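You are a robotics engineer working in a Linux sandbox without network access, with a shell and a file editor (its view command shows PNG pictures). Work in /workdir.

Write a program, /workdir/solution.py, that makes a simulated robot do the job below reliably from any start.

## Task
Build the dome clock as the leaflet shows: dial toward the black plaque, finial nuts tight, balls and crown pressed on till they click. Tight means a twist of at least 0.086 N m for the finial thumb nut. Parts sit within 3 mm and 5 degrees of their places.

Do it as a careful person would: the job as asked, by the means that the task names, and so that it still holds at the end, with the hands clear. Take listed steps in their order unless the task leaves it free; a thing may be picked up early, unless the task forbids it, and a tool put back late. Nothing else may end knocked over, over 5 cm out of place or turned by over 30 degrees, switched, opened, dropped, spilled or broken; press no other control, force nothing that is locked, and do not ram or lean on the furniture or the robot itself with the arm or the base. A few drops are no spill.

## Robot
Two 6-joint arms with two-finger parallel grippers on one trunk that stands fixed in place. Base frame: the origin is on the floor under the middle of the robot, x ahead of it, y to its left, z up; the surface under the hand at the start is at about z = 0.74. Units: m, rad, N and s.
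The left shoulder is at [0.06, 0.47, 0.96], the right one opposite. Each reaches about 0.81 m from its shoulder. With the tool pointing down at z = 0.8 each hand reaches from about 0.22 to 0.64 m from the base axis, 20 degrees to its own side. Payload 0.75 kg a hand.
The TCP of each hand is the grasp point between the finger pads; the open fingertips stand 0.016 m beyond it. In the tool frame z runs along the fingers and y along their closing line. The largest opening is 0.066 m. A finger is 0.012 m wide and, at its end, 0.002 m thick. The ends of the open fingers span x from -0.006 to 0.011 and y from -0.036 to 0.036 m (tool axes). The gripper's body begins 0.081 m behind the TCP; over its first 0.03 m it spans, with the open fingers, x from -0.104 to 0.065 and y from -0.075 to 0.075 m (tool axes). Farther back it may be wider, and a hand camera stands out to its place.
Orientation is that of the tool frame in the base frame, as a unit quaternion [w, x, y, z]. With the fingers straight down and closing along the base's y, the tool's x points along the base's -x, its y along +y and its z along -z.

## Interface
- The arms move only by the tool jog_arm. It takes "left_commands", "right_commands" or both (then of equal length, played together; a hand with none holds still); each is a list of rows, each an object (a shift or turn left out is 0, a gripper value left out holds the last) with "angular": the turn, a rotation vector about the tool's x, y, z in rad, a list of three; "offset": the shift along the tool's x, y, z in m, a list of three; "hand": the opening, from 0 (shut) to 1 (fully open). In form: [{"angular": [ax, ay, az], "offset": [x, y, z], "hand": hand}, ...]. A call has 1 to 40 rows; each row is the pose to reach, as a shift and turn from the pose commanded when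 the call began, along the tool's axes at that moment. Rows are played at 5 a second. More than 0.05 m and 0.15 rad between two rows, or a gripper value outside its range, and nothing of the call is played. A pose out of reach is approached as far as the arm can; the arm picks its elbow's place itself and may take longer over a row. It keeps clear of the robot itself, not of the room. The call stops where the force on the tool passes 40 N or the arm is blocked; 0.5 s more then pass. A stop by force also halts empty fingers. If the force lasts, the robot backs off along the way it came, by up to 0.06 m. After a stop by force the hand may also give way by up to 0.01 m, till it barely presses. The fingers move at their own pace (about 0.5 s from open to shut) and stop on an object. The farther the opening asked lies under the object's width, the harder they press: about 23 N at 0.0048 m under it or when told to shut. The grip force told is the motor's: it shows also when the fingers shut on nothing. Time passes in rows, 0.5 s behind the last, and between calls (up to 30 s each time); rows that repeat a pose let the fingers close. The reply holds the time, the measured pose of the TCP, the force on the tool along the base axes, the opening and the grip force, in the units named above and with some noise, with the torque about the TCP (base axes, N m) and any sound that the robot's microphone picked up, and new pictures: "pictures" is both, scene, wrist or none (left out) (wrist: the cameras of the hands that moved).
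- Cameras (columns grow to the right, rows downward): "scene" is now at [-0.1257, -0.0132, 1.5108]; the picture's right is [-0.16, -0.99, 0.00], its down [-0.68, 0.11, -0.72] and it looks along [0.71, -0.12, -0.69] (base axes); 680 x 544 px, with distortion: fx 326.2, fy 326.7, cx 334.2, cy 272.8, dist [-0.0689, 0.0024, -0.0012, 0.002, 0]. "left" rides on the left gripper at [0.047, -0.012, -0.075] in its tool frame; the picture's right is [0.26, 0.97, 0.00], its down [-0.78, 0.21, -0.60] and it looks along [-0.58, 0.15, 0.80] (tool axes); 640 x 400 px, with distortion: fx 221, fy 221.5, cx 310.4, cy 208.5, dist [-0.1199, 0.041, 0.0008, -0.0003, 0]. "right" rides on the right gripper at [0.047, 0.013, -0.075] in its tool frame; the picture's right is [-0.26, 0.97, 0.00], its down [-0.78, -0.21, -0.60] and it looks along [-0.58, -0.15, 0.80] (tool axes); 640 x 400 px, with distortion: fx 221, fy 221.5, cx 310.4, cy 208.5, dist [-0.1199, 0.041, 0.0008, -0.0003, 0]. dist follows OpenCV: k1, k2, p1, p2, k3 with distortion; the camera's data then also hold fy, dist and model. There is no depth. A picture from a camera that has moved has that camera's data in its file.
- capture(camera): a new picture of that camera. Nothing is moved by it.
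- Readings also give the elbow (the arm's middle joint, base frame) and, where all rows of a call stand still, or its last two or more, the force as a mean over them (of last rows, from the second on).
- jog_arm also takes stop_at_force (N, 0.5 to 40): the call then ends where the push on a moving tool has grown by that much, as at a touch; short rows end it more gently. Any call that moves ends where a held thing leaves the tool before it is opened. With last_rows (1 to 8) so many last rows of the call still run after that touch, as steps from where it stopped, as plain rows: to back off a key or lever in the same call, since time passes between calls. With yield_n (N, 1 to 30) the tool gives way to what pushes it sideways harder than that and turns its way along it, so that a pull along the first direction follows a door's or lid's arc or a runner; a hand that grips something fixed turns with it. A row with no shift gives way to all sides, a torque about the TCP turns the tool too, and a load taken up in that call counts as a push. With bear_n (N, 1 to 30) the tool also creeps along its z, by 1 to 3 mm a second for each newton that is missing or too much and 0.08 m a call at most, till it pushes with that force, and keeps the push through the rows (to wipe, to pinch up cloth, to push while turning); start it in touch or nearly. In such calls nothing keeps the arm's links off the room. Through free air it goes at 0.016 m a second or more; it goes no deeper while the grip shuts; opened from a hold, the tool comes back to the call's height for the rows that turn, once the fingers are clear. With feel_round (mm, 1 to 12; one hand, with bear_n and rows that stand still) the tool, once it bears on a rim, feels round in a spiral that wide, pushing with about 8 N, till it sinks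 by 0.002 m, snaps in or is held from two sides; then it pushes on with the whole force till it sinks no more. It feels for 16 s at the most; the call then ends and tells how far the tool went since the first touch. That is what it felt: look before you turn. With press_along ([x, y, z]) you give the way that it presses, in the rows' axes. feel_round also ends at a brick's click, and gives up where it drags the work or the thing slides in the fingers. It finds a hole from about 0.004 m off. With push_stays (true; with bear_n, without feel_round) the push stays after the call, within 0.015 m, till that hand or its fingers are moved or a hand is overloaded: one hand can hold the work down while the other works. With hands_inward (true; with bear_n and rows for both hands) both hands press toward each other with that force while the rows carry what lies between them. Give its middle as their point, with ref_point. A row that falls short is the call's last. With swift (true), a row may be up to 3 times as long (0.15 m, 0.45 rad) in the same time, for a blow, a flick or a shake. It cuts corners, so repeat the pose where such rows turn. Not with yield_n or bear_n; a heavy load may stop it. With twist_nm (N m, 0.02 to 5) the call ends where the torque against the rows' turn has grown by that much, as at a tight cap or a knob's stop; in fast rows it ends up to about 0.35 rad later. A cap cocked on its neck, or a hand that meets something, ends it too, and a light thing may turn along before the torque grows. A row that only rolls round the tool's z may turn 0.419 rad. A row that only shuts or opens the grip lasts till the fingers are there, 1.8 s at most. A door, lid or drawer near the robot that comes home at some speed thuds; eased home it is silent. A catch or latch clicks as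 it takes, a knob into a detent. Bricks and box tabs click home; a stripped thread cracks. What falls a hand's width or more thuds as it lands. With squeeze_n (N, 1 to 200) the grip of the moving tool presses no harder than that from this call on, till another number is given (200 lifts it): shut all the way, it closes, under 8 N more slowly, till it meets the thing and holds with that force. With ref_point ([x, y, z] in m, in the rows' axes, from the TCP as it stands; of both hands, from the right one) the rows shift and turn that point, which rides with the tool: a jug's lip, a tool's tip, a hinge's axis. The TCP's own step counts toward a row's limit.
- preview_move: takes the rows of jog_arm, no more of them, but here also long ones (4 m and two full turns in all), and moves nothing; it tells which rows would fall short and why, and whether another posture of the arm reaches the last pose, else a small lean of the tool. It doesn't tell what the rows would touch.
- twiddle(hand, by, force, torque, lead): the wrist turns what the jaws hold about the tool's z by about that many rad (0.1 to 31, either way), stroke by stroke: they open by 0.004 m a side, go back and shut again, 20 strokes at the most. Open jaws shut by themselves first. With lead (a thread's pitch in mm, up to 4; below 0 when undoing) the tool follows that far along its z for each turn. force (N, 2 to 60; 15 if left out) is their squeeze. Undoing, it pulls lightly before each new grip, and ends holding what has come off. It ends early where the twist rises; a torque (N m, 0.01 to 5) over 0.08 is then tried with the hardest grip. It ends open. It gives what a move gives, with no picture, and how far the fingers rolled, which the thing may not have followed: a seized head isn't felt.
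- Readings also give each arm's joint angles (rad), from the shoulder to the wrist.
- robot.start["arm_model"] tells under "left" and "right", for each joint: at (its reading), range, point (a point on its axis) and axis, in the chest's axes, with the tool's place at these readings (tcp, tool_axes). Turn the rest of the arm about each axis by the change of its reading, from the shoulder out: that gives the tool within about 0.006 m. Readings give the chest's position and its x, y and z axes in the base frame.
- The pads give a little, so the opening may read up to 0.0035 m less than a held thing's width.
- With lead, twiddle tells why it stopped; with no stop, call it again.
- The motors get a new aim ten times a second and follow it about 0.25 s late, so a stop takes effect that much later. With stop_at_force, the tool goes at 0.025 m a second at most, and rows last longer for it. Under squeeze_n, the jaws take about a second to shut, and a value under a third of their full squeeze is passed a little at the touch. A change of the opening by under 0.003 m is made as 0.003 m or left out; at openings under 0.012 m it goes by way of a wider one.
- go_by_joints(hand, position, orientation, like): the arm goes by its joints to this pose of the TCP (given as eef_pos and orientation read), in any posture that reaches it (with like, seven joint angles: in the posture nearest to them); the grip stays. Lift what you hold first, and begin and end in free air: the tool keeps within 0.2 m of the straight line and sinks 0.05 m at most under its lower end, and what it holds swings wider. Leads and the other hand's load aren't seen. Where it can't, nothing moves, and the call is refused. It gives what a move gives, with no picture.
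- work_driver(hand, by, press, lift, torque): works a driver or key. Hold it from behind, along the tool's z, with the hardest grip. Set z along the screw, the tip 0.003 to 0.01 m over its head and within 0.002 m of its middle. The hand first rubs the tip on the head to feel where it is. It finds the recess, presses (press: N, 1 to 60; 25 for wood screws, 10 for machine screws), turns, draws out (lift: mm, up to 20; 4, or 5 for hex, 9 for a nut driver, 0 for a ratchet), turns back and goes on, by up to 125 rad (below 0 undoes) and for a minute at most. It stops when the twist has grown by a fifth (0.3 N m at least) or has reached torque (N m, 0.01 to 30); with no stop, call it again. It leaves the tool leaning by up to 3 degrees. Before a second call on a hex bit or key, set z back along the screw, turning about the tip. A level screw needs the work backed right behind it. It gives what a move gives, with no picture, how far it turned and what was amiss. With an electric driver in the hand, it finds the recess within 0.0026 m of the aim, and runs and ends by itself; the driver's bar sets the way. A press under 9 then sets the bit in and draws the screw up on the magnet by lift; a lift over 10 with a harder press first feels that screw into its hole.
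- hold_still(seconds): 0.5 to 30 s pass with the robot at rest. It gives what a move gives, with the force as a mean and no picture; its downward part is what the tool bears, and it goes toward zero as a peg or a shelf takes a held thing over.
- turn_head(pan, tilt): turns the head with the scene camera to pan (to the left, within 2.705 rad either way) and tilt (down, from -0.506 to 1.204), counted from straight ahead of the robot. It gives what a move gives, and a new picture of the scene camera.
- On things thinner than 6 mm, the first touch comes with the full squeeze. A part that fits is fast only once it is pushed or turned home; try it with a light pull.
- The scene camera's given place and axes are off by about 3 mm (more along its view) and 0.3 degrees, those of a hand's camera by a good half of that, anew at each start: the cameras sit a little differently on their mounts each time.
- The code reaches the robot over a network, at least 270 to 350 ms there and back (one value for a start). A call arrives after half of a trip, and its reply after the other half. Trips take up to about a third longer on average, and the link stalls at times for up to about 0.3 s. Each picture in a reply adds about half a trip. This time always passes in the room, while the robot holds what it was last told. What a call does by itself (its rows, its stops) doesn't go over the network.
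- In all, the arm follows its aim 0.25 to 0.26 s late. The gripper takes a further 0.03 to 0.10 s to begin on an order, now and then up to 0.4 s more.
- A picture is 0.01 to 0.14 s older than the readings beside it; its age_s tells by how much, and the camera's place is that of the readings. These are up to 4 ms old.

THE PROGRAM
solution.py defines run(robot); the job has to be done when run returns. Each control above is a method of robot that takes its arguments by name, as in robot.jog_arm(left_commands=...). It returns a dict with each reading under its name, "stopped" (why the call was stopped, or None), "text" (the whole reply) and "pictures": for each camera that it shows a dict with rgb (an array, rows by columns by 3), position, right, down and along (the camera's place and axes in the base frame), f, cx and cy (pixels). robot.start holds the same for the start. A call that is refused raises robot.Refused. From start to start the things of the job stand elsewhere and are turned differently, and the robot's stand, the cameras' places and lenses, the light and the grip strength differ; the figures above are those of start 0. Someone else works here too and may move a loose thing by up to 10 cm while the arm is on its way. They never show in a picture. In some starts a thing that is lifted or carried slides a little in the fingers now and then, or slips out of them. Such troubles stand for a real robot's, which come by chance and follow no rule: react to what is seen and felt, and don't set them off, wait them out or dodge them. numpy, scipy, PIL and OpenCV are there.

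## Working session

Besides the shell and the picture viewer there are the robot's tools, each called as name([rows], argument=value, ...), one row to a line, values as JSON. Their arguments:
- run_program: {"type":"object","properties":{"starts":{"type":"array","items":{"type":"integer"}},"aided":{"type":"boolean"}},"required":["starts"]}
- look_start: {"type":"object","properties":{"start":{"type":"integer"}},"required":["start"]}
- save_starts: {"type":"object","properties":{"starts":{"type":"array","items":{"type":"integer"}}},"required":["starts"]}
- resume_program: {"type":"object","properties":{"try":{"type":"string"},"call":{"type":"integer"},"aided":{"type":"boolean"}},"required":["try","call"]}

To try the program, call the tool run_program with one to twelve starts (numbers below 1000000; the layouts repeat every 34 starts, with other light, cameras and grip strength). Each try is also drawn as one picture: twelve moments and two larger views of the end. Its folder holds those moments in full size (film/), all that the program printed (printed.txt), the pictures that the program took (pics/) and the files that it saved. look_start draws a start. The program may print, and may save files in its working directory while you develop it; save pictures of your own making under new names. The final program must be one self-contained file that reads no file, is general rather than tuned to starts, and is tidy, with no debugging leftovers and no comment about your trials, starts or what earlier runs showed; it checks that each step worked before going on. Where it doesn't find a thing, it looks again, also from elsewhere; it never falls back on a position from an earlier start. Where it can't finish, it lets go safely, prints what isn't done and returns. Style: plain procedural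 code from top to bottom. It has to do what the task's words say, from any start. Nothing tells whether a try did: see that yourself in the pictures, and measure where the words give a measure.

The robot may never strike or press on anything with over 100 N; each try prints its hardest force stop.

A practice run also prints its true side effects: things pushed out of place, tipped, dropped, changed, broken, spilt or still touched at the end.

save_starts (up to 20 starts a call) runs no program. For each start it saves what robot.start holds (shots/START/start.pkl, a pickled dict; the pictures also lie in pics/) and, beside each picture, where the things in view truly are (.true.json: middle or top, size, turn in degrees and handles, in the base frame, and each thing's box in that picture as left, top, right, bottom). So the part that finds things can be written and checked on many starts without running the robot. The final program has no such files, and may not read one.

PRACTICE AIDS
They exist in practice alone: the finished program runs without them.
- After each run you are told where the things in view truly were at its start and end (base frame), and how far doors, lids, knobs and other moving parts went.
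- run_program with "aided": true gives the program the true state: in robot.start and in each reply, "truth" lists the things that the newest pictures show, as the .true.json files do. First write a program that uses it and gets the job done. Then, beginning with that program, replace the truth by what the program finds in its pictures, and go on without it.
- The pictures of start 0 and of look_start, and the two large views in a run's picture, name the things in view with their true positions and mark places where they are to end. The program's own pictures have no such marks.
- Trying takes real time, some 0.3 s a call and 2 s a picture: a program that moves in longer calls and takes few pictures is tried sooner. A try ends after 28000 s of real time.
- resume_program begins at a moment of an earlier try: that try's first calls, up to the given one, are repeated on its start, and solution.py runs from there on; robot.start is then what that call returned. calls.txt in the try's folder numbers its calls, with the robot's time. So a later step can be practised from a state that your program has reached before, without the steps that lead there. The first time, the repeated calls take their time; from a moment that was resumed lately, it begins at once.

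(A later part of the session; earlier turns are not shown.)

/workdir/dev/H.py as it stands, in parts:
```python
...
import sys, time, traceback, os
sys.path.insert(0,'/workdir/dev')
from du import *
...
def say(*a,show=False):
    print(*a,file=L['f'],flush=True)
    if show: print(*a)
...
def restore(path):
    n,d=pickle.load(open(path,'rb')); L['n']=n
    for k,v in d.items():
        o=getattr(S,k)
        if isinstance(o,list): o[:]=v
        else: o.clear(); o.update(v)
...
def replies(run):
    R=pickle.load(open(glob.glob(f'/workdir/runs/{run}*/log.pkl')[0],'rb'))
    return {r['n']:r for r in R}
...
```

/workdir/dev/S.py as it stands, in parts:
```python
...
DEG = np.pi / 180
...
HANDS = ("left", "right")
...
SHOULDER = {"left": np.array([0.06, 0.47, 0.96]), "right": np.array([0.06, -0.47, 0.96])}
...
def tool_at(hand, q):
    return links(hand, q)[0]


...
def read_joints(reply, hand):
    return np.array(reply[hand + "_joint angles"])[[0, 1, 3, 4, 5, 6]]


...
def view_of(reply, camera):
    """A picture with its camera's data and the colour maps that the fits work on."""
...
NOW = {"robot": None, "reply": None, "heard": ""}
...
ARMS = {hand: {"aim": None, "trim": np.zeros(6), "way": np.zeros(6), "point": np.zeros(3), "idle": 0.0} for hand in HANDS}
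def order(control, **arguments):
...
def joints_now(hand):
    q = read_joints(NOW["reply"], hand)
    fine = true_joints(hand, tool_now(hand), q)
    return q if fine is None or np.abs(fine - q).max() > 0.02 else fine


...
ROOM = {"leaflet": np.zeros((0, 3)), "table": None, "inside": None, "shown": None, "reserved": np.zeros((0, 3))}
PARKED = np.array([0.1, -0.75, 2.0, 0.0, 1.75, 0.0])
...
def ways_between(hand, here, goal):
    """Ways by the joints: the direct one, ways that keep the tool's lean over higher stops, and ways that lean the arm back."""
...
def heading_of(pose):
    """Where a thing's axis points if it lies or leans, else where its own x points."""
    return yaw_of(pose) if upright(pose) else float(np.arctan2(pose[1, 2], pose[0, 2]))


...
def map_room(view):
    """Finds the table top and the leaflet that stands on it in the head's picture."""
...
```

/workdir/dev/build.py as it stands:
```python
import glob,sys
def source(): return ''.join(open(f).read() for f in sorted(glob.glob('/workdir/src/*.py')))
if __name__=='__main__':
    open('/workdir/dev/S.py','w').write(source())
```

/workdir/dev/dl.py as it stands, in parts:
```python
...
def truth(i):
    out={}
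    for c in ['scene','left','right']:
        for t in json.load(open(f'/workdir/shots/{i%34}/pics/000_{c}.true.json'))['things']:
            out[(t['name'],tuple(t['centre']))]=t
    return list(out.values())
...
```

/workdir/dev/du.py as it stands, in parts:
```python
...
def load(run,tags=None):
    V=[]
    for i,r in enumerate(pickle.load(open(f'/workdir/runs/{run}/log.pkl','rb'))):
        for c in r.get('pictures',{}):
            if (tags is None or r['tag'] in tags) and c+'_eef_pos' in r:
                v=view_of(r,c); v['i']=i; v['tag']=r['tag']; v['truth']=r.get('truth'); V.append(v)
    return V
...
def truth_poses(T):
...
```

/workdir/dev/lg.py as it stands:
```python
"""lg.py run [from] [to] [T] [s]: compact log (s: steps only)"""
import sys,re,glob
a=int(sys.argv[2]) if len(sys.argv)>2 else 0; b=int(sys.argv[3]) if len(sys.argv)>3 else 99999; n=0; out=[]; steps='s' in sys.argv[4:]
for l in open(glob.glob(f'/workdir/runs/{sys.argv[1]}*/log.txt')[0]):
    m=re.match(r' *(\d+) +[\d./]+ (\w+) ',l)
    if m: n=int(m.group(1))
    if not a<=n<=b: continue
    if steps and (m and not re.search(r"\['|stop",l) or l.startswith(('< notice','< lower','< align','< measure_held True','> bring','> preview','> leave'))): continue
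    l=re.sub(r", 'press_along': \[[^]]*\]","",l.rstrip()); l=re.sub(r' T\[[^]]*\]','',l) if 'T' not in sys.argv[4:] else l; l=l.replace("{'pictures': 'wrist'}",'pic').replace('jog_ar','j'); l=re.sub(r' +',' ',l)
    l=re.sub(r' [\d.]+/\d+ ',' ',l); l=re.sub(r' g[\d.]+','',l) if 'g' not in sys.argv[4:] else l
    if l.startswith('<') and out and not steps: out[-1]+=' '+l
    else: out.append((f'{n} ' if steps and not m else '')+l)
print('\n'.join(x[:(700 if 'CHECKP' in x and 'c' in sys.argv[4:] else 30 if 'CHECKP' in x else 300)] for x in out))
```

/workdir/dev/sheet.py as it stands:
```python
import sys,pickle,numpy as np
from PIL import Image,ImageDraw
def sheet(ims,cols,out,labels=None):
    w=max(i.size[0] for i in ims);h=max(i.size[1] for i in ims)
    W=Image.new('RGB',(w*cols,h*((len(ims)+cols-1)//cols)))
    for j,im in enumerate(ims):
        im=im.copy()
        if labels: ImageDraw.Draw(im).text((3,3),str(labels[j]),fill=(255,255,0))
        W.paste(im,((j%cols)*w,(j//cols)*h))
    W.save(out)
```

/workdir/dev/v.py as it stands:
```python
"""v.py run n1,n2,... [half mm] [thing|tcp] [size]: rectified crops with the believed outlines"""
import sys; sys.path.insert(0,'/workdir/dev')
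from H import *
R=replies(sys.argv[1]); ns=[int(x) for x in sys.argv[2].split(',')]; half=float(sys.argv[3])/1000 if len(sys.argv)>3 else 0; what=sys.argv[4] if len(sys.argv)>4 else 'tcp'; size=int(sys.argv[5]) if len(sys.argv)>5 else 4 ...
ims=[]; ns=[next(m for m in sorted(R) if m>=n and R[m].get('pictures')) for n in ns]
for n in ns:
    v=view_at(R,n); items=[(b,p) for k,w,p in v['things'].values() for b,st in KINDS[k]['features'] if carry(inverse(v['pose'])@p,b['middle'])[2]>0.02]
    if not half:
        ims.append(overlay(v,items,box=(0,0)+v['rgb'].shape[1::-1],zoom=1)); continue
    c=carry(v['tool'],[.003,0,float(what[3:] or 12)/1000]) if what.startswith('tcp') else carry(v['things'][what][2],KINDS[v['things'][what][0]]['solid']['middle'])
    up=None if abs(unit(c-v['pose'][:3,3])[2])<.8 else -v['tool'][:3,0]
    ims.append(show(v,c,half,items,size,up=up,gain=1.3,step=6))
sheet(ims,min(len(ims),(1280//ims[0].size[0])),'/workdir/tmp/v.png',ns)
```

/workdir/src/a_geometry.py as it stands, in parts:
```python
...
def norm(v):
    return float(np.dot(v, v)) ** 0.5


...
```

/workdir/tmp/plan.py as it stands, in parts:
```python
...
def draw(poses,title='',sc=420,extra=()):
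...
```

```bash
cd /workdir; cat tmp/dry1.txt | cut -c1-900; python dev/lg.py 032_start200 0 999 s | cut -c1-200
```

```text
5 FAIL the movement: no hand can bring the movement to its place sim 1158 cpu [3, 0, 4, 0, 1, 0, 4] downs 3 drags 1 maxc 3.3 [ 0.38 -0.01] -75
   take nut 1 r lean0 c0.1;   down [ 0.31 -0.15] tilt90; take base r lean15 c0.3;   drag [ 0.53 -0.1 ] -90 -> [ 0.38 -0.01] -75; take pendulum l lean40 c1.5; take ball 2 l lean30 c1.0; take ball 1 l lean15 c1.3; take ball 3 l lean0 c3.3; take ball 4 l lean30 c1.9; take pillar 2 l lean15 c0.2; take pillar 1 l lean30 c0.7; take platform l lean15 c1.0; take nut 1 r lean15 c0.5;   down [ 0.45 -0.17] tilt90; take nut 1 r lean50 c2.5; take nut 1 r lean0 c0.6; take nut 2 r lean0 c0.1;   down [ 0.45 -0.17] tilt90; take nut 2 r lean50 c2.5; take nut 2 l lean0 c0.6
13 FAIL the crown: no hand can bring the crown to its place sim 1260 cpu [4, 0, 5, 0, 1, 0, 6, 1] downs 4 drags 1 maxc 3.1 [0.33 0.01] 71
   take ball 4 l lean15 c0.3;   down [0.29 0.17] tilt0; take nut 2 r lean0 c0.2;   down [ 0.26 -0.15] tilt90; take base l lean15 c0.3;   drag [0.54 0.09] 11 -> [0.33 0.01] 71; take pendulum l lean15 c0.2; take ball 4 l lean30 c0.8; take ball 2 l lean15 c1.1; take ball 3 l lean30 c1.0; take ball 1 l lean15 c1.6; take pillar 2 l lean15 c0.1; take pillar 1 l lean15 c0.3; take platform l lean0 c0.8; take nut 2 r lean15 c0.4;   down [ 0.26 -0.13] tilt90; take nut 2 r lean40 c3.1; take nut 2 r lean0 c0.4; take nut 1 r lean30 c0.6;   down [ 0.49 -0.44] tilt90; take nut 1 r lean50 c2.5; take nut 1 l lean0 c0.4; take movement r lean0 c0.7
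18 FAIL the crown: no hand can bring the crown to its place sim 1167 cpu [3, 0, 5, 0, 1, 0, 3, 1] downs 2 drags 1 maxc 3.3 [ 0.32 -0.01] -87
   take nut 1 r lean15 c0.3;   down [ 0.31 -0.17] tilt90; take base r lean15 c0.2;   drag [ 0.47 -0.08] -162 -> [ 0.32 -0.01] -87; take pendulum l lean15 c0.3; take ball 3 l lean30 c0.8; take ball 4 l lean15 c1.4; take ball 2 r lean30 c1.0; take ball 1 l lean30 c1.3; take pillar 2 l lean15 c0.1; take pillar 1 l lean15 c0.5; take platform l lean0 c0.8; take nut 2 l lean15 c0.8;   down [0.44 0.08] tilt90; take nut 2 l lean40 c2.9; take nut 2 l lean0 c0.4; take nut 1 r lean40 c3.3; take nut 1 r lean0 c0.3; take movement r lean15 c0.3
27 FAIL the nuts: no hand can bring the nut to its place sim 619 cpu [3, 1, 9, 0, 1, 0] downs 0 drags 1 maxc 1.7 [ 0.32 -0.01] -63
   take base l lean15 c0.1;   drag [0.35 0.03] -18 -> [ 0.32 -0.01] -63; take pendulum l lean15 c0.3; take ball 4 l lean30 c1.0; take ball 2 l lean40 c1.7; take ball 1 l lean30 c1.1; take ball 3 l lean15 c1.4; take pillar 2 l lean15 c0.1; take pillar 1 l lean15 c0.5; take platform l lean15 c0.7
4 FAIL the balls: no hand can bring the ball to its place sim 372 cpu [4, 0] downs 1 drags 1 maxc 1.1 [ 0.31 -0.01] 116
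   take nut 2 r lean15 c0.2;   down [ 0.42 -0.24] tilt90; take base r lean15 c0.1;   drag [ 0.39 -0.09] 161 -> [ 0.31 -0.01] 116; take pendulum r lean30 c0.7; take ball 4 l lean30 c1.1; take ball 3 l lean15 c1.1
25 FAIL the balls: no hand can bring the ball to its place sim 478 cpu [4, 0] downs 2 drags 1 maxc 1.4 [ 0.3  -0.03] 147
   take ball 1 l lean15 c0.2;   down [0.3  0.13] tilt0; take nut 1 l lean0 c0.1;   down [0.38 0.14] tilt90; take base r lean15 c0.4;   drag [ 0.49 -0.06] -153 -> [ 0.3  -0.03] 147; take pendulum l lean15 c0.3; take ball 4 l lean30 c0.9; take ball 1 r lean30 c1.4; take ball 3 l lean30 c1.2
0 ## finding the parts
 2 j2 R [ 348.8 -32.8 1050.2] F[0.0, -1.5, -0.8] w66.0 ['right hand out of reach, approached as far as the arm can: row 2 (row 2: the arm is stretched; short by 0.008 m and 0.0 rad)']
22 < find_rods base:l [510.9 117.4 740.5]y35.1t0.1
22 > search [9]
22 < find pillar 1:l [512.3 447.2 747.9]y0.0t0.0; pillar 2:l [514.4 391. 747.9]y0.0t0.0
22 < find platform:l [571.2 413.7 759.5]y91.9t0.0
22 < find movement:l [458.2 -85.3 739.8]y29.9t0.0
22 < find pendulum:l [451.2 540.5 739.9]y21.9t0.0
22 < find dome:l [ 577.8 -303.7 739.8]y-0.0t0.0
22 < find ball 1:l [387.4 356.5 740. ]y0.0t0.0; ball 2:l [402.3 286.7 740.1]y-0.0t0.0; ball 3:l [478. 258.9 747.9]y-0.0t0.0; ball 4:l [388.2 482.1 740.1]y0.0t0.0; nut 1:l [364.9 241.4 747.9]y-61.0t90.
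25 < find pillar 1:l [513.3 447. 747.9]y-0.0t0.0; pillar 2:l [515.6 390.7 747.9]y0.0t0.1
27 < find platform:l [572.5 413.9 759.6]y92.1t0.0
31 < find movement:l [458.8 -85.3 739.9]y30.0t0.0
34 < find dome:l [ 578.6 -302.6 739.7]y0.0t0.0
46 < find ball 1:l [387.7 356.2 739.9]y0.0t0.0; ball 2:l [388.5 481.5 740. ]y0.0t0.0; ball 3:l [478.1 258.8 748. ]y-0.0t0.0; ball 4:l [402.7 286.7 740.2]y-0.0t0.0; nut 1:l [365.1 241.1 747.9]y113.2t90
46 CHECKPOINT 0 46 | base:l [5
46 ## placing the base
46 > take nut 2 <l c0.1 lean0 lean0>
62 > set_down nut 2 <l c0.1 lean0 lean0>
75 > drag <l c0.2 lean15>
 91 j7 L [407.7 32.8 787.2] F[0.5, -2.7, 0.2] w0.0 stopped in row 7 (left hand): the held thing left the tool; the commanded pose is now the measured one ['stopped in row 7 (left hand): the held thing
95 > settle_base 0.6981
106 < find_rods base:l [415.8 24.1 740.6]y73.7t0.2
106 > drag <l c0.2 lean15>
123 > settle_base 0.6981
135 < find_rods base:l [392.5 1.2 740.3]y82.6t0.0
135 > check_front base
137 < front_evidence -0.89
137 < check_front base:l [392.5 1.3 740.3]y-97.4t0.0
137 CHECKPOINT 1 137 | base:l 
137 ## the pendulum
137 > seat_part pendulum base [4] 0.0115 0.1000
137 !! 137 At the pendulum: the pendulum is not to be found.
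137 > stand_back
140 > take_stock
142 > search [1]
142 < find pendulum:l [450.1 539.2 740. ]y21.9t0.0
144 < find pendulum:l [451.9 539.4 739.9]y21.9t0.0
144 > seat_part pendulum base [4] 0.0115 0.1000
148 > take pendulum <l c0.3 lean15 lean15>
166 < measure_held False [18.9 0. 59.5]y134.3t166.4
168 < measure_held False [18.9 0. 59.5]y134.3t166.4
170 < measure_held False [18.9 0. 59.5]y134.3t166.4
170 > let_down left [395.1 -2.1 830.3]y126.6t166.4 0.0115 0.0000
178 < let_down True miss [-0.6 1.1 -0.5] short 0.0 q3 1.15
181 > examine pendulum 0.1396
187 < find_turn 2 [392.4 1.5 768. ]y-9.2t0.2
187 < examine [392.4 1.5 768. ]y-9.2t0.2
187 CHECKPOINT 2 187 | base:l 
187 ## the balls
187 > seat_part ball 3 pendulum [96] 0.0060 0.0750
190 > take ball 3 <l c1.9 lean30 lean30>
213 < measure_held False [10.3 -0. 18.9]y76.9t150.1
213 > let_down left [377.2 21.9 807.5]y155.9t150.1 0.0060 0.0001
220 < let_down True miss [ 0.2 -0.6 0.3] short 0.1 q3 1.57
223 > press_on ball 3 0.0187 0
 235 j3 L [373.4 24.7 818.8] F[-2.4, 0.8, 14.4] w0.0 ['heard: snap']
237 < press_on True
237 > examine pendulum 0.7679
245 < find_turn 2 [392.3 1.1 768.1]y-10.8t4.5
245 < examine [392.3 1.1 768.1]y-10.8t4.5
245 > seat_part ball 4 pendulum [24] 0.0060 0.0750
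248 > take ball 4 <l c1.0 lean15 lean15>
267 < measure_held False [ 7.5 0.1 17.8]y-164.5t165.4
269 < measure_held False [ 7.5 0.1 17.8]y-164.5t165.4
271 < measure_held False [ 7.5 0.1 17.8]y-164.5t165.4
271 > let_down left [406.7 -20.8 807.1]y109.1t165.4 0.0060 -0.0019
279 < let_down True miss [-0.2 1.4 1.4] short -1.9 q3 1.02
282 > press_on ball 4 0.0187 0
 296 j3 R [411.2 -22.7 819.6] F[3.1, 1.8, 17.3] w0.0 ['heard: snap']
298 < press_on True
298 > examine pendulum 0.7679
305 < find_turn 2 [392. 1.5 768.4]y-12.1t0.2
305 < examine [392. 1.5 768.4]y-12.1t0.2
305 > seat_part ball 1 pendulum [48] 0.0060 0.0750
309 > take ball 1 <l c1.1 lean30 lean30>
328 < measure_held False [ 0.3 -0. 19. ]y130.8t149.7
330 < measure_held False [ 0.3 -0. 19. ]y130.8t149.7
332 < measure_held False [ 0.3 -0. 19. ]y130.8t149.7
332 > let_down left [361.1 -12.4 802.8]y2.9t149.7 0.0060 -0.0000
338 < let_down True miss [1.2 0.2 0.1] short -0.0 q3 1.21
341 > press_on ball 1 0.0187 0
 354 j3 L [365.6 -14.9 818.7] F[-2.5, 2.5, 15.6] w0.0 ['heard: snap']
356 < press_on True
356 > examine pendulum 0.7679
362 < find_turn 2 [392.5 1.5 768.7]y-12.9t3.7
362 < examine [392.5 1.5 768.7]y-12.9t3.7
362 > seat_part ball 2 pendulum [24] 0.0060 0.0750
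365 > take ball 2 <l c1.5 lean0 lean0>
382 < measure_held False [ 3.9 0.2 18.3]y-180.0t179.9
386 < measure_held False [ 3.6 0.1 18. ]y-180.0t179.9
386 > let_down left [413.5 17.6 806.5]y-103.0t179.9 0.0060 -0.0016
393 < let_down True miss [-1. -1.7 0.6] short -1.6 q3 0.81
396 > press_on ball 2 0.0187 0
 409 j3 L [417.6 17.5 818.5] F[2.9, -1.8, 15.5] w0.0 ['heard: snap']
411 < press_on True
411 > examine pendulum 0.7679
418 < find_turn 2 [392.1 1.3 768.6]y-11.4t0.3
418 < examine [392.1 1.3 768.6]y-11.4t0.3
418 CHECKPOINT 3 418 | base:l 
418 ## turning the pendulum true
433 > examine pendulum 0.3491
439 < find_turn 2 [392.1 1.7 768.4]y-7.8t0.9
439 < examine [392.1 1.7 768.4]y-7.8t0.9
439 CHECKPOINT 4 439 | base:l 
439 ## the pillars
439 > seat_part pillar 2 base [48] 0.0850 0.1250
441 > take pillar 2 <l c0.3 lean15 lean15>
454 < measure_held False [20.5 -0.1 64.1]y164.5t164.9
456 < measure_held False [20.5 -0.1 64.1]y164.5t164.9
458 < measure_held False [20.5 -0.1 64.1]y164.5t164.9
458 > let_down left [401.7 47. 835.2]y126.4t164.9 0.0850 -0.0000
471 < let_down True miss [ 0.5 -0.3 -0.2] short -0.0 q3 1.40
474 > seat_part pillar 1 base [24] 0.0850 0.1250
477 > take pillar 1 <l c0.6 lean30 lean30>
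494 > let_down left [386.9 -49.4 836.4]y126.5t150.4 0.0850 0.0000
506 < let_down True miss [ 0.6 -0.6 -0.6] short 0.0 q3 1.28
509 CHECKPOINT 5 509 | base:l 
509 ## the platform
509 > seat_part platform base [2] 0.0150 0.0700
512 > take platform <l c1.0 lean15 lean15>
528 < measure_held False [ 5.9 -0.1 11.5]y0.2t165.6
530 < measure_held False [ 5.9 -0.1 11.5]y0.2t165.6
530 > let_down left [392. -1.9 850.6]y81.8t165.6 0.0150 0.0000
539 < let_down True miss [ 0.4 0.1 -0. ] short 0.0 q3 1.06
542 CHECKPOINT 6 542 | base:l 
542 ## the nuts
542 > seat_part nut 2 base [48] 0.0120 0.0600
545 > take nut 2 <l c2.3 lean50 lean40>
559 < measure_held False [-0.3 0. 18.1]y0.0t139.7
560 REFUSED go_by_joints it found no way there; nothing moved
560 REFUSED go_by_joints it found no way there; nothing moved
560 REFUSED go_by_joints it found no way there; nothing moved
560 !! 560 At the nuts: the left arm was stopped on its way.
560 > stand_back
563 > take_stock
563 REFUSED go_by_joints it found no way there; nothing moved
563 REFUSED go_by_joints it found no way there; nothing moved
563 REFUSED go_by_joints it found no way there; nothing moved
563 !! 563 At the nuts: the left arm was stopped on its way.
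563 FAILED at the nuts
563 CHECKPOINT fail 563 | base
563 calls 563 sim 959 real 706
```

```bash
cd /workdir; python dev/lg.py 032_start201 236 999 | cut -c1-260; echo; python dev/lg.py 032_start202 66 999 | cut -c1-260;  python dev/lg.py 032_start200 557 999 | cut -c1-260
```

```text
 236 j1 L [289.6 39.3 865.2] F[-2.1, 2.2, 0.6] w65.9 pic < notice base < notice pendulum < notice pendulum < find_turn 2 [298.3 0.9 768.6]y4.2t4.6 < examine [298.3 0.9 768.6]y4.2t4.6
> seat_part ball 1 pendulum [24] 0.0060 0.0750
> preview <l c0.7 lean15 lean15>
 237 go_by_0 L [316.7 -15.5 861.2] F[-2.2, 4.6, 0.5] w65.9
 238 j1 L [316.9 -15.5 861.2] F[-2.4, 4.9, 0.7] w65.9 pic < notice base block pendulum crown nut1 nut2
> take ball 1 <l c0.7 lean15 lean15>
 239 go_by_0 L [500. 328.2 861.2] F[3.9, -0.9, -0.2] w65.9
 240 go_by_0 L [499.3 328. 840.5] F[-0.1, 0.1, 1.3] w65.9
 241 j1 L [499.2 327.9 840.2] F[0.1, -0.1, 1.9] w65.9 pic < notice ball1 ball2 ball4
 242 j2 L [498.7 327.1 839.1] F[-0.7, 0.3, 0.9] w33.0
 243 j4 L [498.7 326.7 794.8] F[1.2, 0.8, 0.9] w33.0
 244 j1 L [498.6 326.6 794.6] F[0.6, 0.1, 0.8] w33.0 pic < notice ball2 ball4
!! 244 At the balls: the ball is not where it was.
> stand_back
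 245 j2 L [498.5 326.6 794.4] F[0.1, 0.1, -0.1] w33.0
 246 j2 L [498.6 326.5 794.5] F[0.6, -0.5, -0.1] w42.0
 247 j4 L [499.3 326.3 806.8] F[-0.1, -0.5, -2.1] w42.0
 248 j5 L [499.1 327. 855.5] F[-0.2, -0.1, -2.2] w42.0
> take_stock
 249 go_by_0 L [ 212.7 455. 1115.3] F[0.1, -0.8, 1.9] w42.0
 250 turn_h0 {'pan': 0.0, 'tilt': 0.85} < notice board base platform movement block pillar1 pillar2 pendulum dome crown nut1 nut2 ball2 ball4 < notice board base platform movement block pillar1 pillar2 pendulum dome crown nut1 nut2 ball2 ball4
> search [1] < notice < find ball 1:l [832. 251.8 740. ]y0.0t0.0
!! 250 At the balls: no hand can get a look there.
FAILED at the balls
CHECKPOINT fail 250 | base:l [
calls 250 sim 448 real 357

 66 j2 L [291.9 166. 757.5] F[-0.6, 1.9, 11.4] w19.5 < lower False miss [ 0.2 -0.3 0.5]
 67 j2 L [292.5 165.7 756. ] F[0.7, 0.3, 1.3] w28.5
 68 j4 L [291.9 166.2 766.6] F[1.4, -1.6, -3.0] w28.5
 69 j6 L [292.5 165.7 836.5] F[0.5, 0.6, -2.2] w28.5
 70 j2 L [293.1 165.1 836.9] F[0.8, -1.4, -2.0] w65.6
 71 j1 L [293.3 165.1 837.1] F[-0.2, -0.9, -2.1] w65.6 pic < notice base movement pendulum crown nut1 nut2 ball1
> take nut 1 <l c0.1 lean0 lean0>
 72 go_by_0 L [294. 4.8 838.3] F[-2.2, 4.3, 0.4] w65.6
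 73 j1 L [294.1 4.4 838.4] F[-2.2, 5.1, -0.5] w65.6 pic < notice crown nut1
 74 j2 L [294.3 4.1 838.7] F[-1.4, 4.0, 0.7] w27.5
 75 j4 L [294.8 3.9 794. ] F[0.4, -0.3, 2.8] w27.5
 76 j1 L [295. 4.1 793.6] F[-0.1, -0.4, 1.9] w27.5 pic < notice crown
!! 76 At placing the base: the nut is not where it was.
> stand_back
 77 j2 L [295.4 4.6 793.4] F[0.4, -1.6, 0.0] w27.5
 78 j2 L [295.2 4.5 793.4] F[0.4, -0.2, 0.3] w36.5
 79 j4 L [295.2 5. 803.5] F[-0.4, -0.4, -3.1] w36.5
 80 j5 L [295.1 5.2 852. ] F[-0.1, -0.9, -2.3] w36.5
> take_stock
 81 go_by_0 L [ 210.1 458.8 1111.9] F[1.6, -1.8, 2.5] w36.5
 82 turn_h0 {'pan': 0.0, 'tilt': 0.85} < notice board base platform movement block pillar1 pillar2 pendulum dome crown nut2 ball1 ball2 ball3 ball4 < notice board base platform movement block pillar1 pillar2 pendulum dome crown nut2 ball1 ball2 ball3 ball4
> search [1] < notice nut1 < find nut 1:l [822.1 122.5 748. ]y-128.5t90.0
!! 82 At placing the base: no hand can get a look there.
FAILED at placing the base
CHECKPOINT fail 82 | base:l [4
calls 82 sim 160 real 132
 557 j4 L [332.3 169.5 773.9] F[2.3, -0.2, -3.1] w14.7
 558 j6 L [333.1 170.4 843.8] F[1.5, -1.5, -3.9] w14.7
 559 j1 L [332.8 170.4 843.7] F[0.9, -1.7, -3.1] w14.7 pic < measure_held False [-0.3 0. 18.1]y0.0t139.7
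> bring nut 2 <l c2.3 lean50 lean40> [399.4 49.7 841. ]y-8.4t0.0
 560 go_by_0 L [332.7 171.4 914.1] F[-0.1, 1.1, -2.1] w14.7
REFUSED go_by_joints it found no way there; nothing moved
REFUSED go_by_joints it found no way there; nothing moved
REFUSED go_by_joints it found no way there; nothing moved
!! 560 At the nuts: the left arm was stopped on its way.
> stand_back
 561 j2 L [334.2 171.6 915.7] F[0.2, 0.5, 0.4] w14.7
 562 j4 L [333.1 172. 927. ] F[0.5, 0.2, -1.8] w14.7
 563 j5 L [334.2 172.7 975.4] F[0.0, 0.0, -1.9] w14.7
> take_stock
REFUSED go_by_joints it found no way there; nothing moved
REFUSED go_by_joints it found no way there; nothing moved
REFUSED go_by_joints it found no way there; nothing moved
!! 563 At the nuts: the left arm was stopped on its way.
FAILED at the nuts
CHECKPOINT fail 563 | base:l [
calls 563 sim 959 real 706
```

```bash
cd /workdir; python dev/v.py 032_start201 241,244,250 && cp tmp/v.png tmp/v1.png; python dev/v.py 032_start202 73,76,82 && cp tmp/v.png tmp/v2.png
```

```text
(no output)
```

View /workdir/tmp/v1.png

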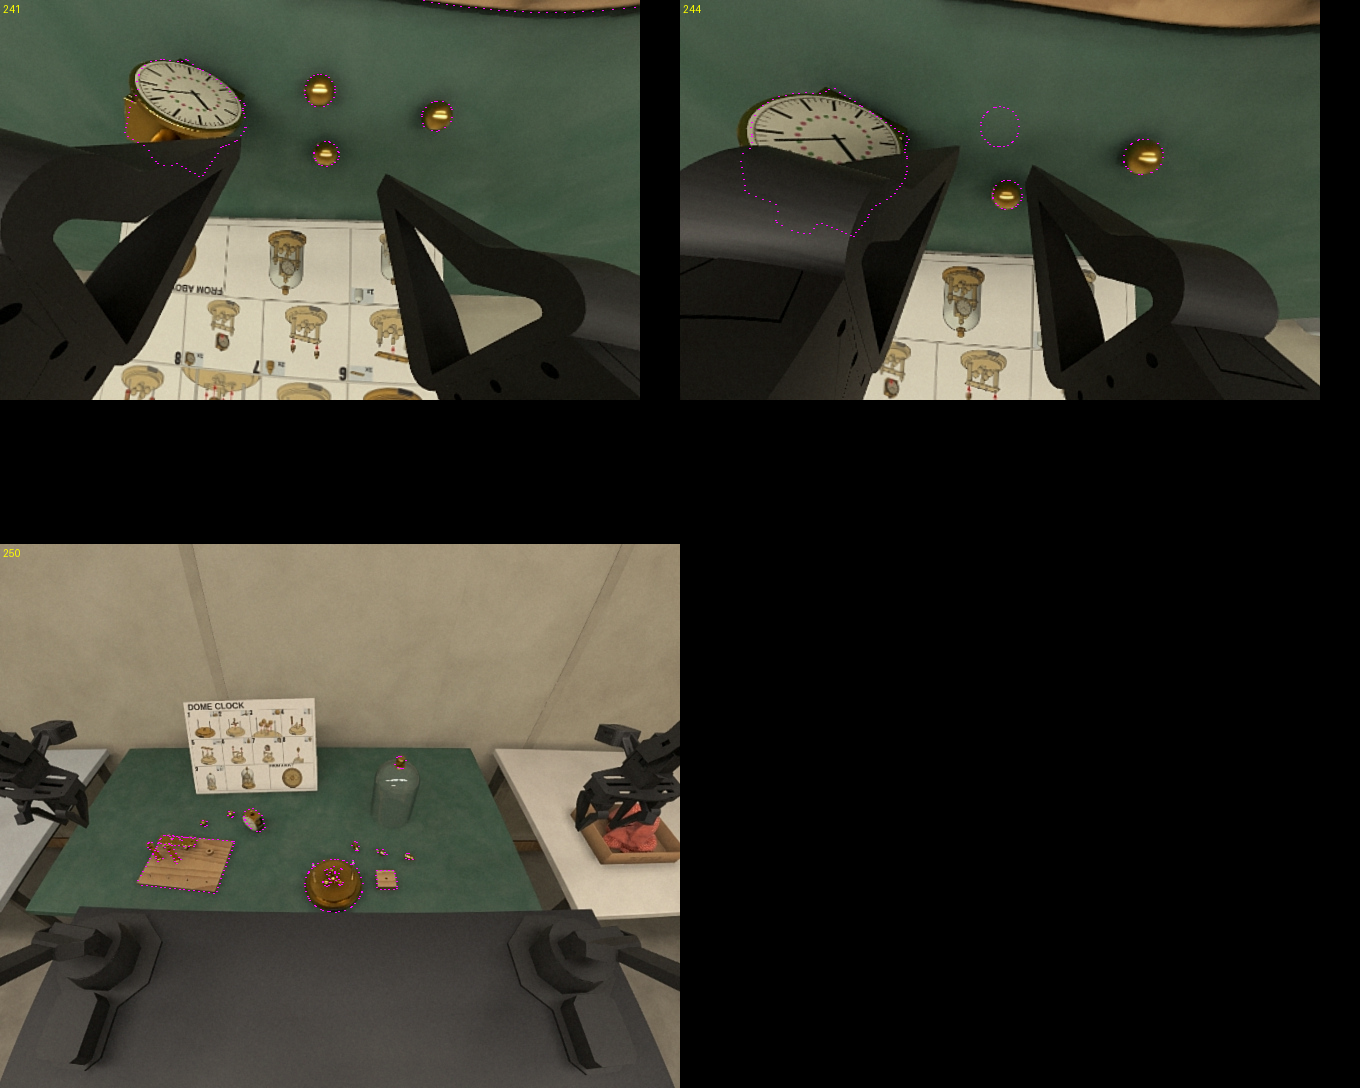

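View /workdir/tmp/v2.png

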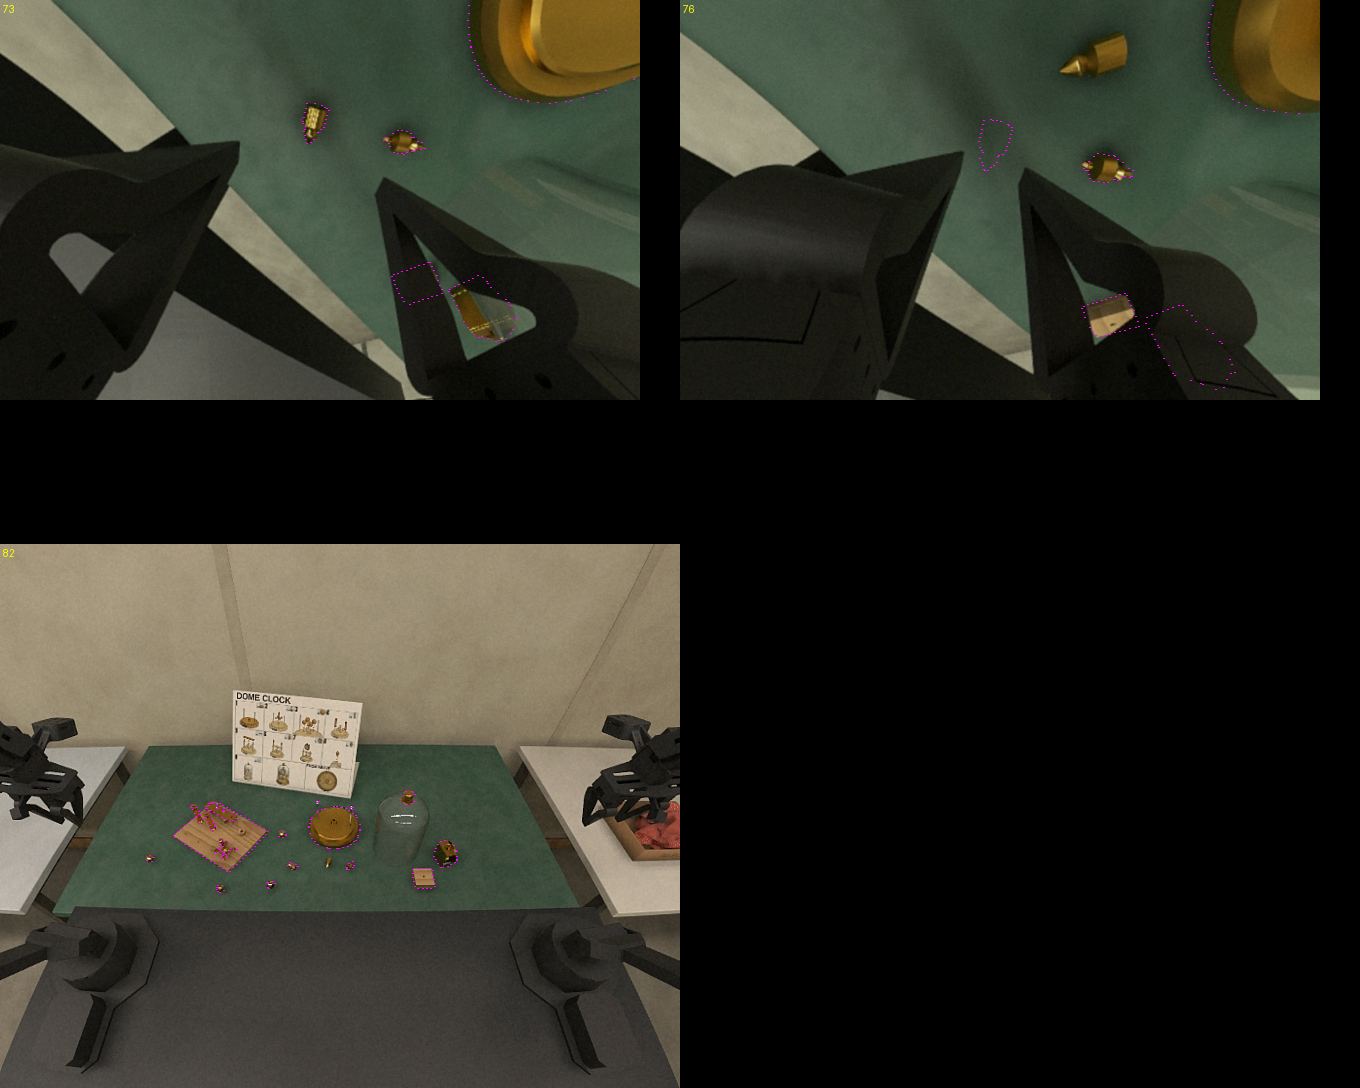

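```bash
cd /workdir; cat > tmp/a1.py <<'E'
import sys; sys.path.insert(0,'/workdir/dev')
from H import *
R=replies('032_start200')
for n in (559,560,563):
    r=R[n]; print(n,r['left_joint angles'],r['right_joint angles'],r['args'] if n==560 else '')
print([l for l in open('/workdir/runs/032_start200/calls.txt').read().split('\n')[556:575]])
restore('/workdir/runs/032_start200/ck_fail.pkl'); S.NOW['reply']=R[563]
print(joints_now('left'),PARKED)
for st in ways_between('left',joints_now('left'),PARKED):
    print(np.array(st)); break
E
python tmp/a1.py | cut -c1-1800;  python dev/v.py 032_start200 166,213,267,328,382,454,528,559 30 tcp16 320
```

```text
559 [0.693, 0.218, 0.0, 2.447, -0.611, -0.41, 0.435] [0.089, -0.754, 0.0, 2.014, 0.002, 1.752, -0.005] 
560 [0.691, -0.023, 0.0, 2.398, -1.286, -0.241, 1.147] [0.089, -0.754, 0.0, 2.014, 0.002, 1.752, -0.005] {'hand': 'left', 'position': [0.34901430400300604, 0.17384623193221302, 0.9294118814090153], 'orientation': [0.3754277779313075, 0.39972906801604263, 0.807695913437546, -0.21655938482752218], 'like': [0.6925122995620312, -0.025186055176666212, 0.0, 2.399797334704048, -1.2736169236679669, -0.2414188746225939, 1.138920087349127]}
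563 [0.688, -0.176, 0.0, 2.306, -2.112, -0.284, 2.007] [0.089, -0.754, 0.0, 2.014, 0.002, 1.752, -0.005] 
['557 948.1 s jog_arm', '558 950.1 s jog_arm', '559 951.1 s jog_arm', '560 953.1 s go_by_joints', '561 955.3 s jog_arm', '562 957.0 s jog_arm', '563 958.9 s jog_arm', '']
[ 0.69 -0.18  2.31 -2.11 -0.29  2.  ] [ 0.1  -0.75  2.    0.    1.75  0.  ]
[[ 0.69 -0.18  2.31 -2.11 -0.29  2.  ]
 [ 0.1  -0.75  2.    0.    1.75  0.  ]]
```

View /workdir/tmp/v.png

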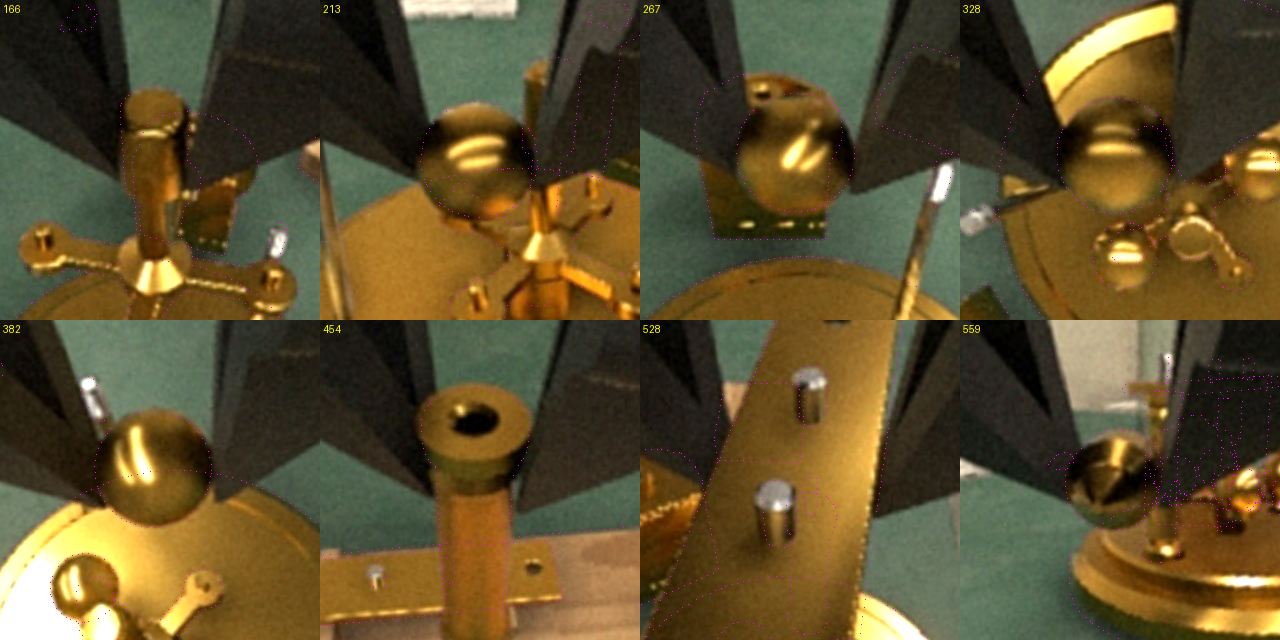

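```bash
cd /workdir; cp solution.py tmp/sol_job.py; cat > solution.py <<'E'
import sys; sys.path.insert(0,'/workdir/dev')
from H import *
def go(robot,q,h='left'):
    aim=tool_at(h,np.array(q)); x,y,z,w=Rotation.from_matrix(aim[:3,:3]).as_quat().tolist()
    try:
        r=S.order('go_by_joints',hand=h,position=aim[:3,3].tolist(),orientation=[w,x,y,z],like=np.insert(q,2,0.0).tolist())
        S.ARMS[h]['aim']=aim
        say('ok',np.round(q,2),'->',np.round(read_joints(r,h),2),show=True); return True
    except robot.Refused as e:
        say('no',np.round(q,2),str(e)[:20],show=True); return False
@guarded
def run(robot):
    go(robot,PARKED,'right'); go(robot,PARKED)
    A=np.array([0.69,-0.18,2.31,-2.11,-0.29,2.0]); B=np.array([0.69,-0.18,2.31,-0.6,-0.41,0.43])
    def toA():
        if not go(robot,A): go(robot,B); go(robot,A)
    toA()
    for t in (PARKED,(A+PARKED)/2,A*.75+PARKED*.25,A+[0,-.2,0,0,0,0],A+[0,0,0,1,0,-1],A+[0,0,0,0,.7,0],A+[0,0,0,0,-.5,0],[0.69,-0.18,2.31,1.03,0.29,-1.14]):
        if go(robot,np.array(t)): toA()
E
```

```text
(no output)
```

run_program(starts=[200])

```text
start 200: the program ran to its end; ended at 47 s after 19 calls; force stops 0; side effects: none; picture: runs/033_start200/film.png
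truly, at the start (base frame, m): clock base middle [0.504, 0.113, 0.796], turned -145.0 degrees; pendulum middle [0.447, 0.535, 0.772], turned 21.0 degrees; clock pillar middle [0.508, 0.442, 0.783], turned -88.0 degrees; clock pillar middle [0.51, 0.386, 0.783], turned -88.0 degrees; clock platform middle [0.567, 0.409, 0.766], turned -88.0 degrees; clock movement middle [0.453, -0.091, 0.776], turned 30.0 degrees; glass dome middle [0.573, -0.307, 0.851], turned 139.0 degrees; pendulum ball middle [0.472, 0.254, 0.757], turned 50.0 degrees; pendulum ball middle [0.396, 0.282, 0.749], turned 76.0 degrees; pendulum ball middle [0.382, 0.352, 0.749], turned -135.0 degrees; pendulum ball middle [0.383, 0.477, 0.749], turned 158.0 degrees; finial thumb nut middle [0.363, 0.106, 0.748], turned 7.0 degrees; finial thumb nut middle [0.352, 0.249, 0.748], turned 116.0 degrees; clock crown middle [0.633, -0.154, 0.748], turned 77.0 degrees; crown block middle [0.41, -0.19, 0.749], turned -90.0 degrees; clock parts board middle [0.511, 0.357, 0.751], turned -88.0 degrees
truly, at the end (base frame, m): clock base middle [0.504, 0.113, 0.796], turned -145.0 degrees; pendulum middle [0.447, 0.535, 0.772], turned 21.0 degrees; clock pillar middle [0.508, 0.442, 0.783], turned -88.0 degrees; clock pillar middle [0.51, 0.386, 0.783], turned -88.0 degrees; clock platform middle [0.567, 0.409, 0.766], turned -88.0 degrees; clock movement middle [0.453, -0.091, 0.776], turned 30.0 degrees; glass dome middle [0.573, -0.307, 0.851], turned 139.0 degrees; pendulum ball middle [0.472, 0.254, 0.757], turned 50.0 degrees; pendulum ball middle [0.396, 0.282, 0.749], turned 76.0 degrees; pendulum ball middle [0.382, 0.352, 0.749], turned -135.0 degrees; pendulum ball middle [0.383, 0.477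, 0.749], turned 158.0 degrees; finial thumb nut middle [0.363, 0.106, 0.748], turned 7.0 degrees; finial thumb nut middle [0.352, 0.249, 0.748], turned 116.0 degrees; clock crown middle [0.633, -0.154, 0.748], turned 77.0 degrees; clock parts board middle [0.511, 0.357, 0.751], turned -88.0 degrees; crown block middle [0.41, -0.19, 0.749], turned -90.0 degrees
ok [ 0.1  -0.75  2.    0.    1.75  0.  ] -> [ 0.11 -0.74  2.   -0.    1.75  0.  ]
ok [ 0.1  -0.75  2.    0.    1.75  0.  ] -> [ 0.1  -0.74  2.    0.    1.75  0.  ]
ok [ 0.69 -0.18  2.31 -2.11 -0.29  2.  ] -> [ 0.68 -0.18  2.31 -2.1  -0.29  1.99]
ok [ 0.1  -0.75  2.    0.    1.75  0.  ] -> [ 0.1  -0.74  2.02 -0.    1.75  0.  ]
ok [ 0.69 -0.18  2.31 -2.11 -0.29  2.  ] -> [ 0.69 -0.18  2.31 -2.1  -0.28  1.99]
ok [ 0.39 -0.46  2.16 -1.06  0.73  1.  ] -> [ 0.4  -0.45  2.17 -1.05  0.72  1.  ]
ok [ 0.69 -0.18  2.31 -2.11 -0.29  2.  ] -> [ 0.69 -0.17  2.31 -2.12 -0.29  2.01]
ok [ 0.54 -0.32  2.23 -1.58  0.22  1.5 ] -> [ 0.55 -0.3   2.25 -1.6   0.21  1.52]
ok [ 0.69 -0.18  2.31 -2.11 -0.29  2.  ] -> [ 0.69 -0.18  2.31 -2.09 -0.28  1.97]
ok [ 0.69 -0.38  2.31 -2.11 -0.29  2.  ] -> [ 0.69 -0.36  2.31 -2.12 -0.29  2.  ]
ok [ 0.69 -0.18  2.31 -2.11 -0.29  2.  ] -> [ 0.69 -0.18  2.31 -2.11 -0.29  1.99]
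ok [ 0.69 -0.18  2.31 -1.11 -0.29  1.  ] -> [ 0.69 -0.17  2.31 -1.11 -0.29  1.  ]
ok [ 0.69 -0.18  2.31 -2.11 -0.29  2.  ] -> [ 0.69 -0.17  2.31 -2.11 -0.29  1.99]
ok [ 0.69 -0.18  2.31 -2.11  0.41  2.  ] -> [ 0.69 -0.17  2.31 -2.12  0.4   2.01]
ok [ 0.69 -0.18  2.31 -2.11 -0.29  2.  ] -> [ 0.69 -0.17  2.32 -2.11 -0.29  2.  ]
ok [ 0.69 -0.18  2.31 -2.11 -0.79  2.  ] -> [ 0.69 -0.17  2.32 -2.12 -0.79  2.01]
ok [ 0.69 -0.18  2.31 -2.11 -0.29  2.  ] -> [ 0.69 -0.17  2.32 -2.13 -0.3   2.02]
ok [ 0.69 -0.18  2.31  1.03  0.29 -1.14] -> [ 0.69 -0.17  2.32  1.    0.29 -1.11]
ok [ 0.69 -0.18  2.31 -2.11 -0.29  2.  ] -> [ 0.69 -0.17  2.32 -2.08 -0.29  1.97]
calls 19 sim 47 real 25
```

```bash
cd /workdir; cat > tmp/a2.py <<'E'
import sys; sys.path.insert(0,'/workdir/dev'); sys.path.insert(0,'/workdir/tmp')
from du import *
from plan import draw
ims=[]
for i in (5,13,18,27):
    st=pickle.load(open(f'/workdir/shots/{i}/start.pkl','rb')); map_room(view_of(st,'scene'))
    ims.append(draw(truth_poses(truth(i)),str(i),sc=580,extra=[ROOM['leaflet']]))
    print(i,[(k,np.round(p[:2,3],3),round(heading_of(p)/DEG),round(min(norm(p[:2,3]-SHOULDER[h][:2]) for h in HANDS),3)) for k,p in truth_poses(truth(i)) if k in {5:['movement'],27:['nut']}.get(i,['crown'])])
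sheet(ims,2,'/workdir/tmp/v.png')
E
python tmp/a2.py
```

```text
5 [('movement', array([ 0.67, -0.17]), 145, 0.68)]
13 [('crown', array([ 0.61, -0.26]), 33, 0.587)]
18 [('crown', array([0.2 , 0.03]), -46, 0.466)]
27 [('nut', array([0.2 , 0.06]), 2, 0.432), ('nut', array([ 0.29, -0.39]), -69, 0.247)]
```

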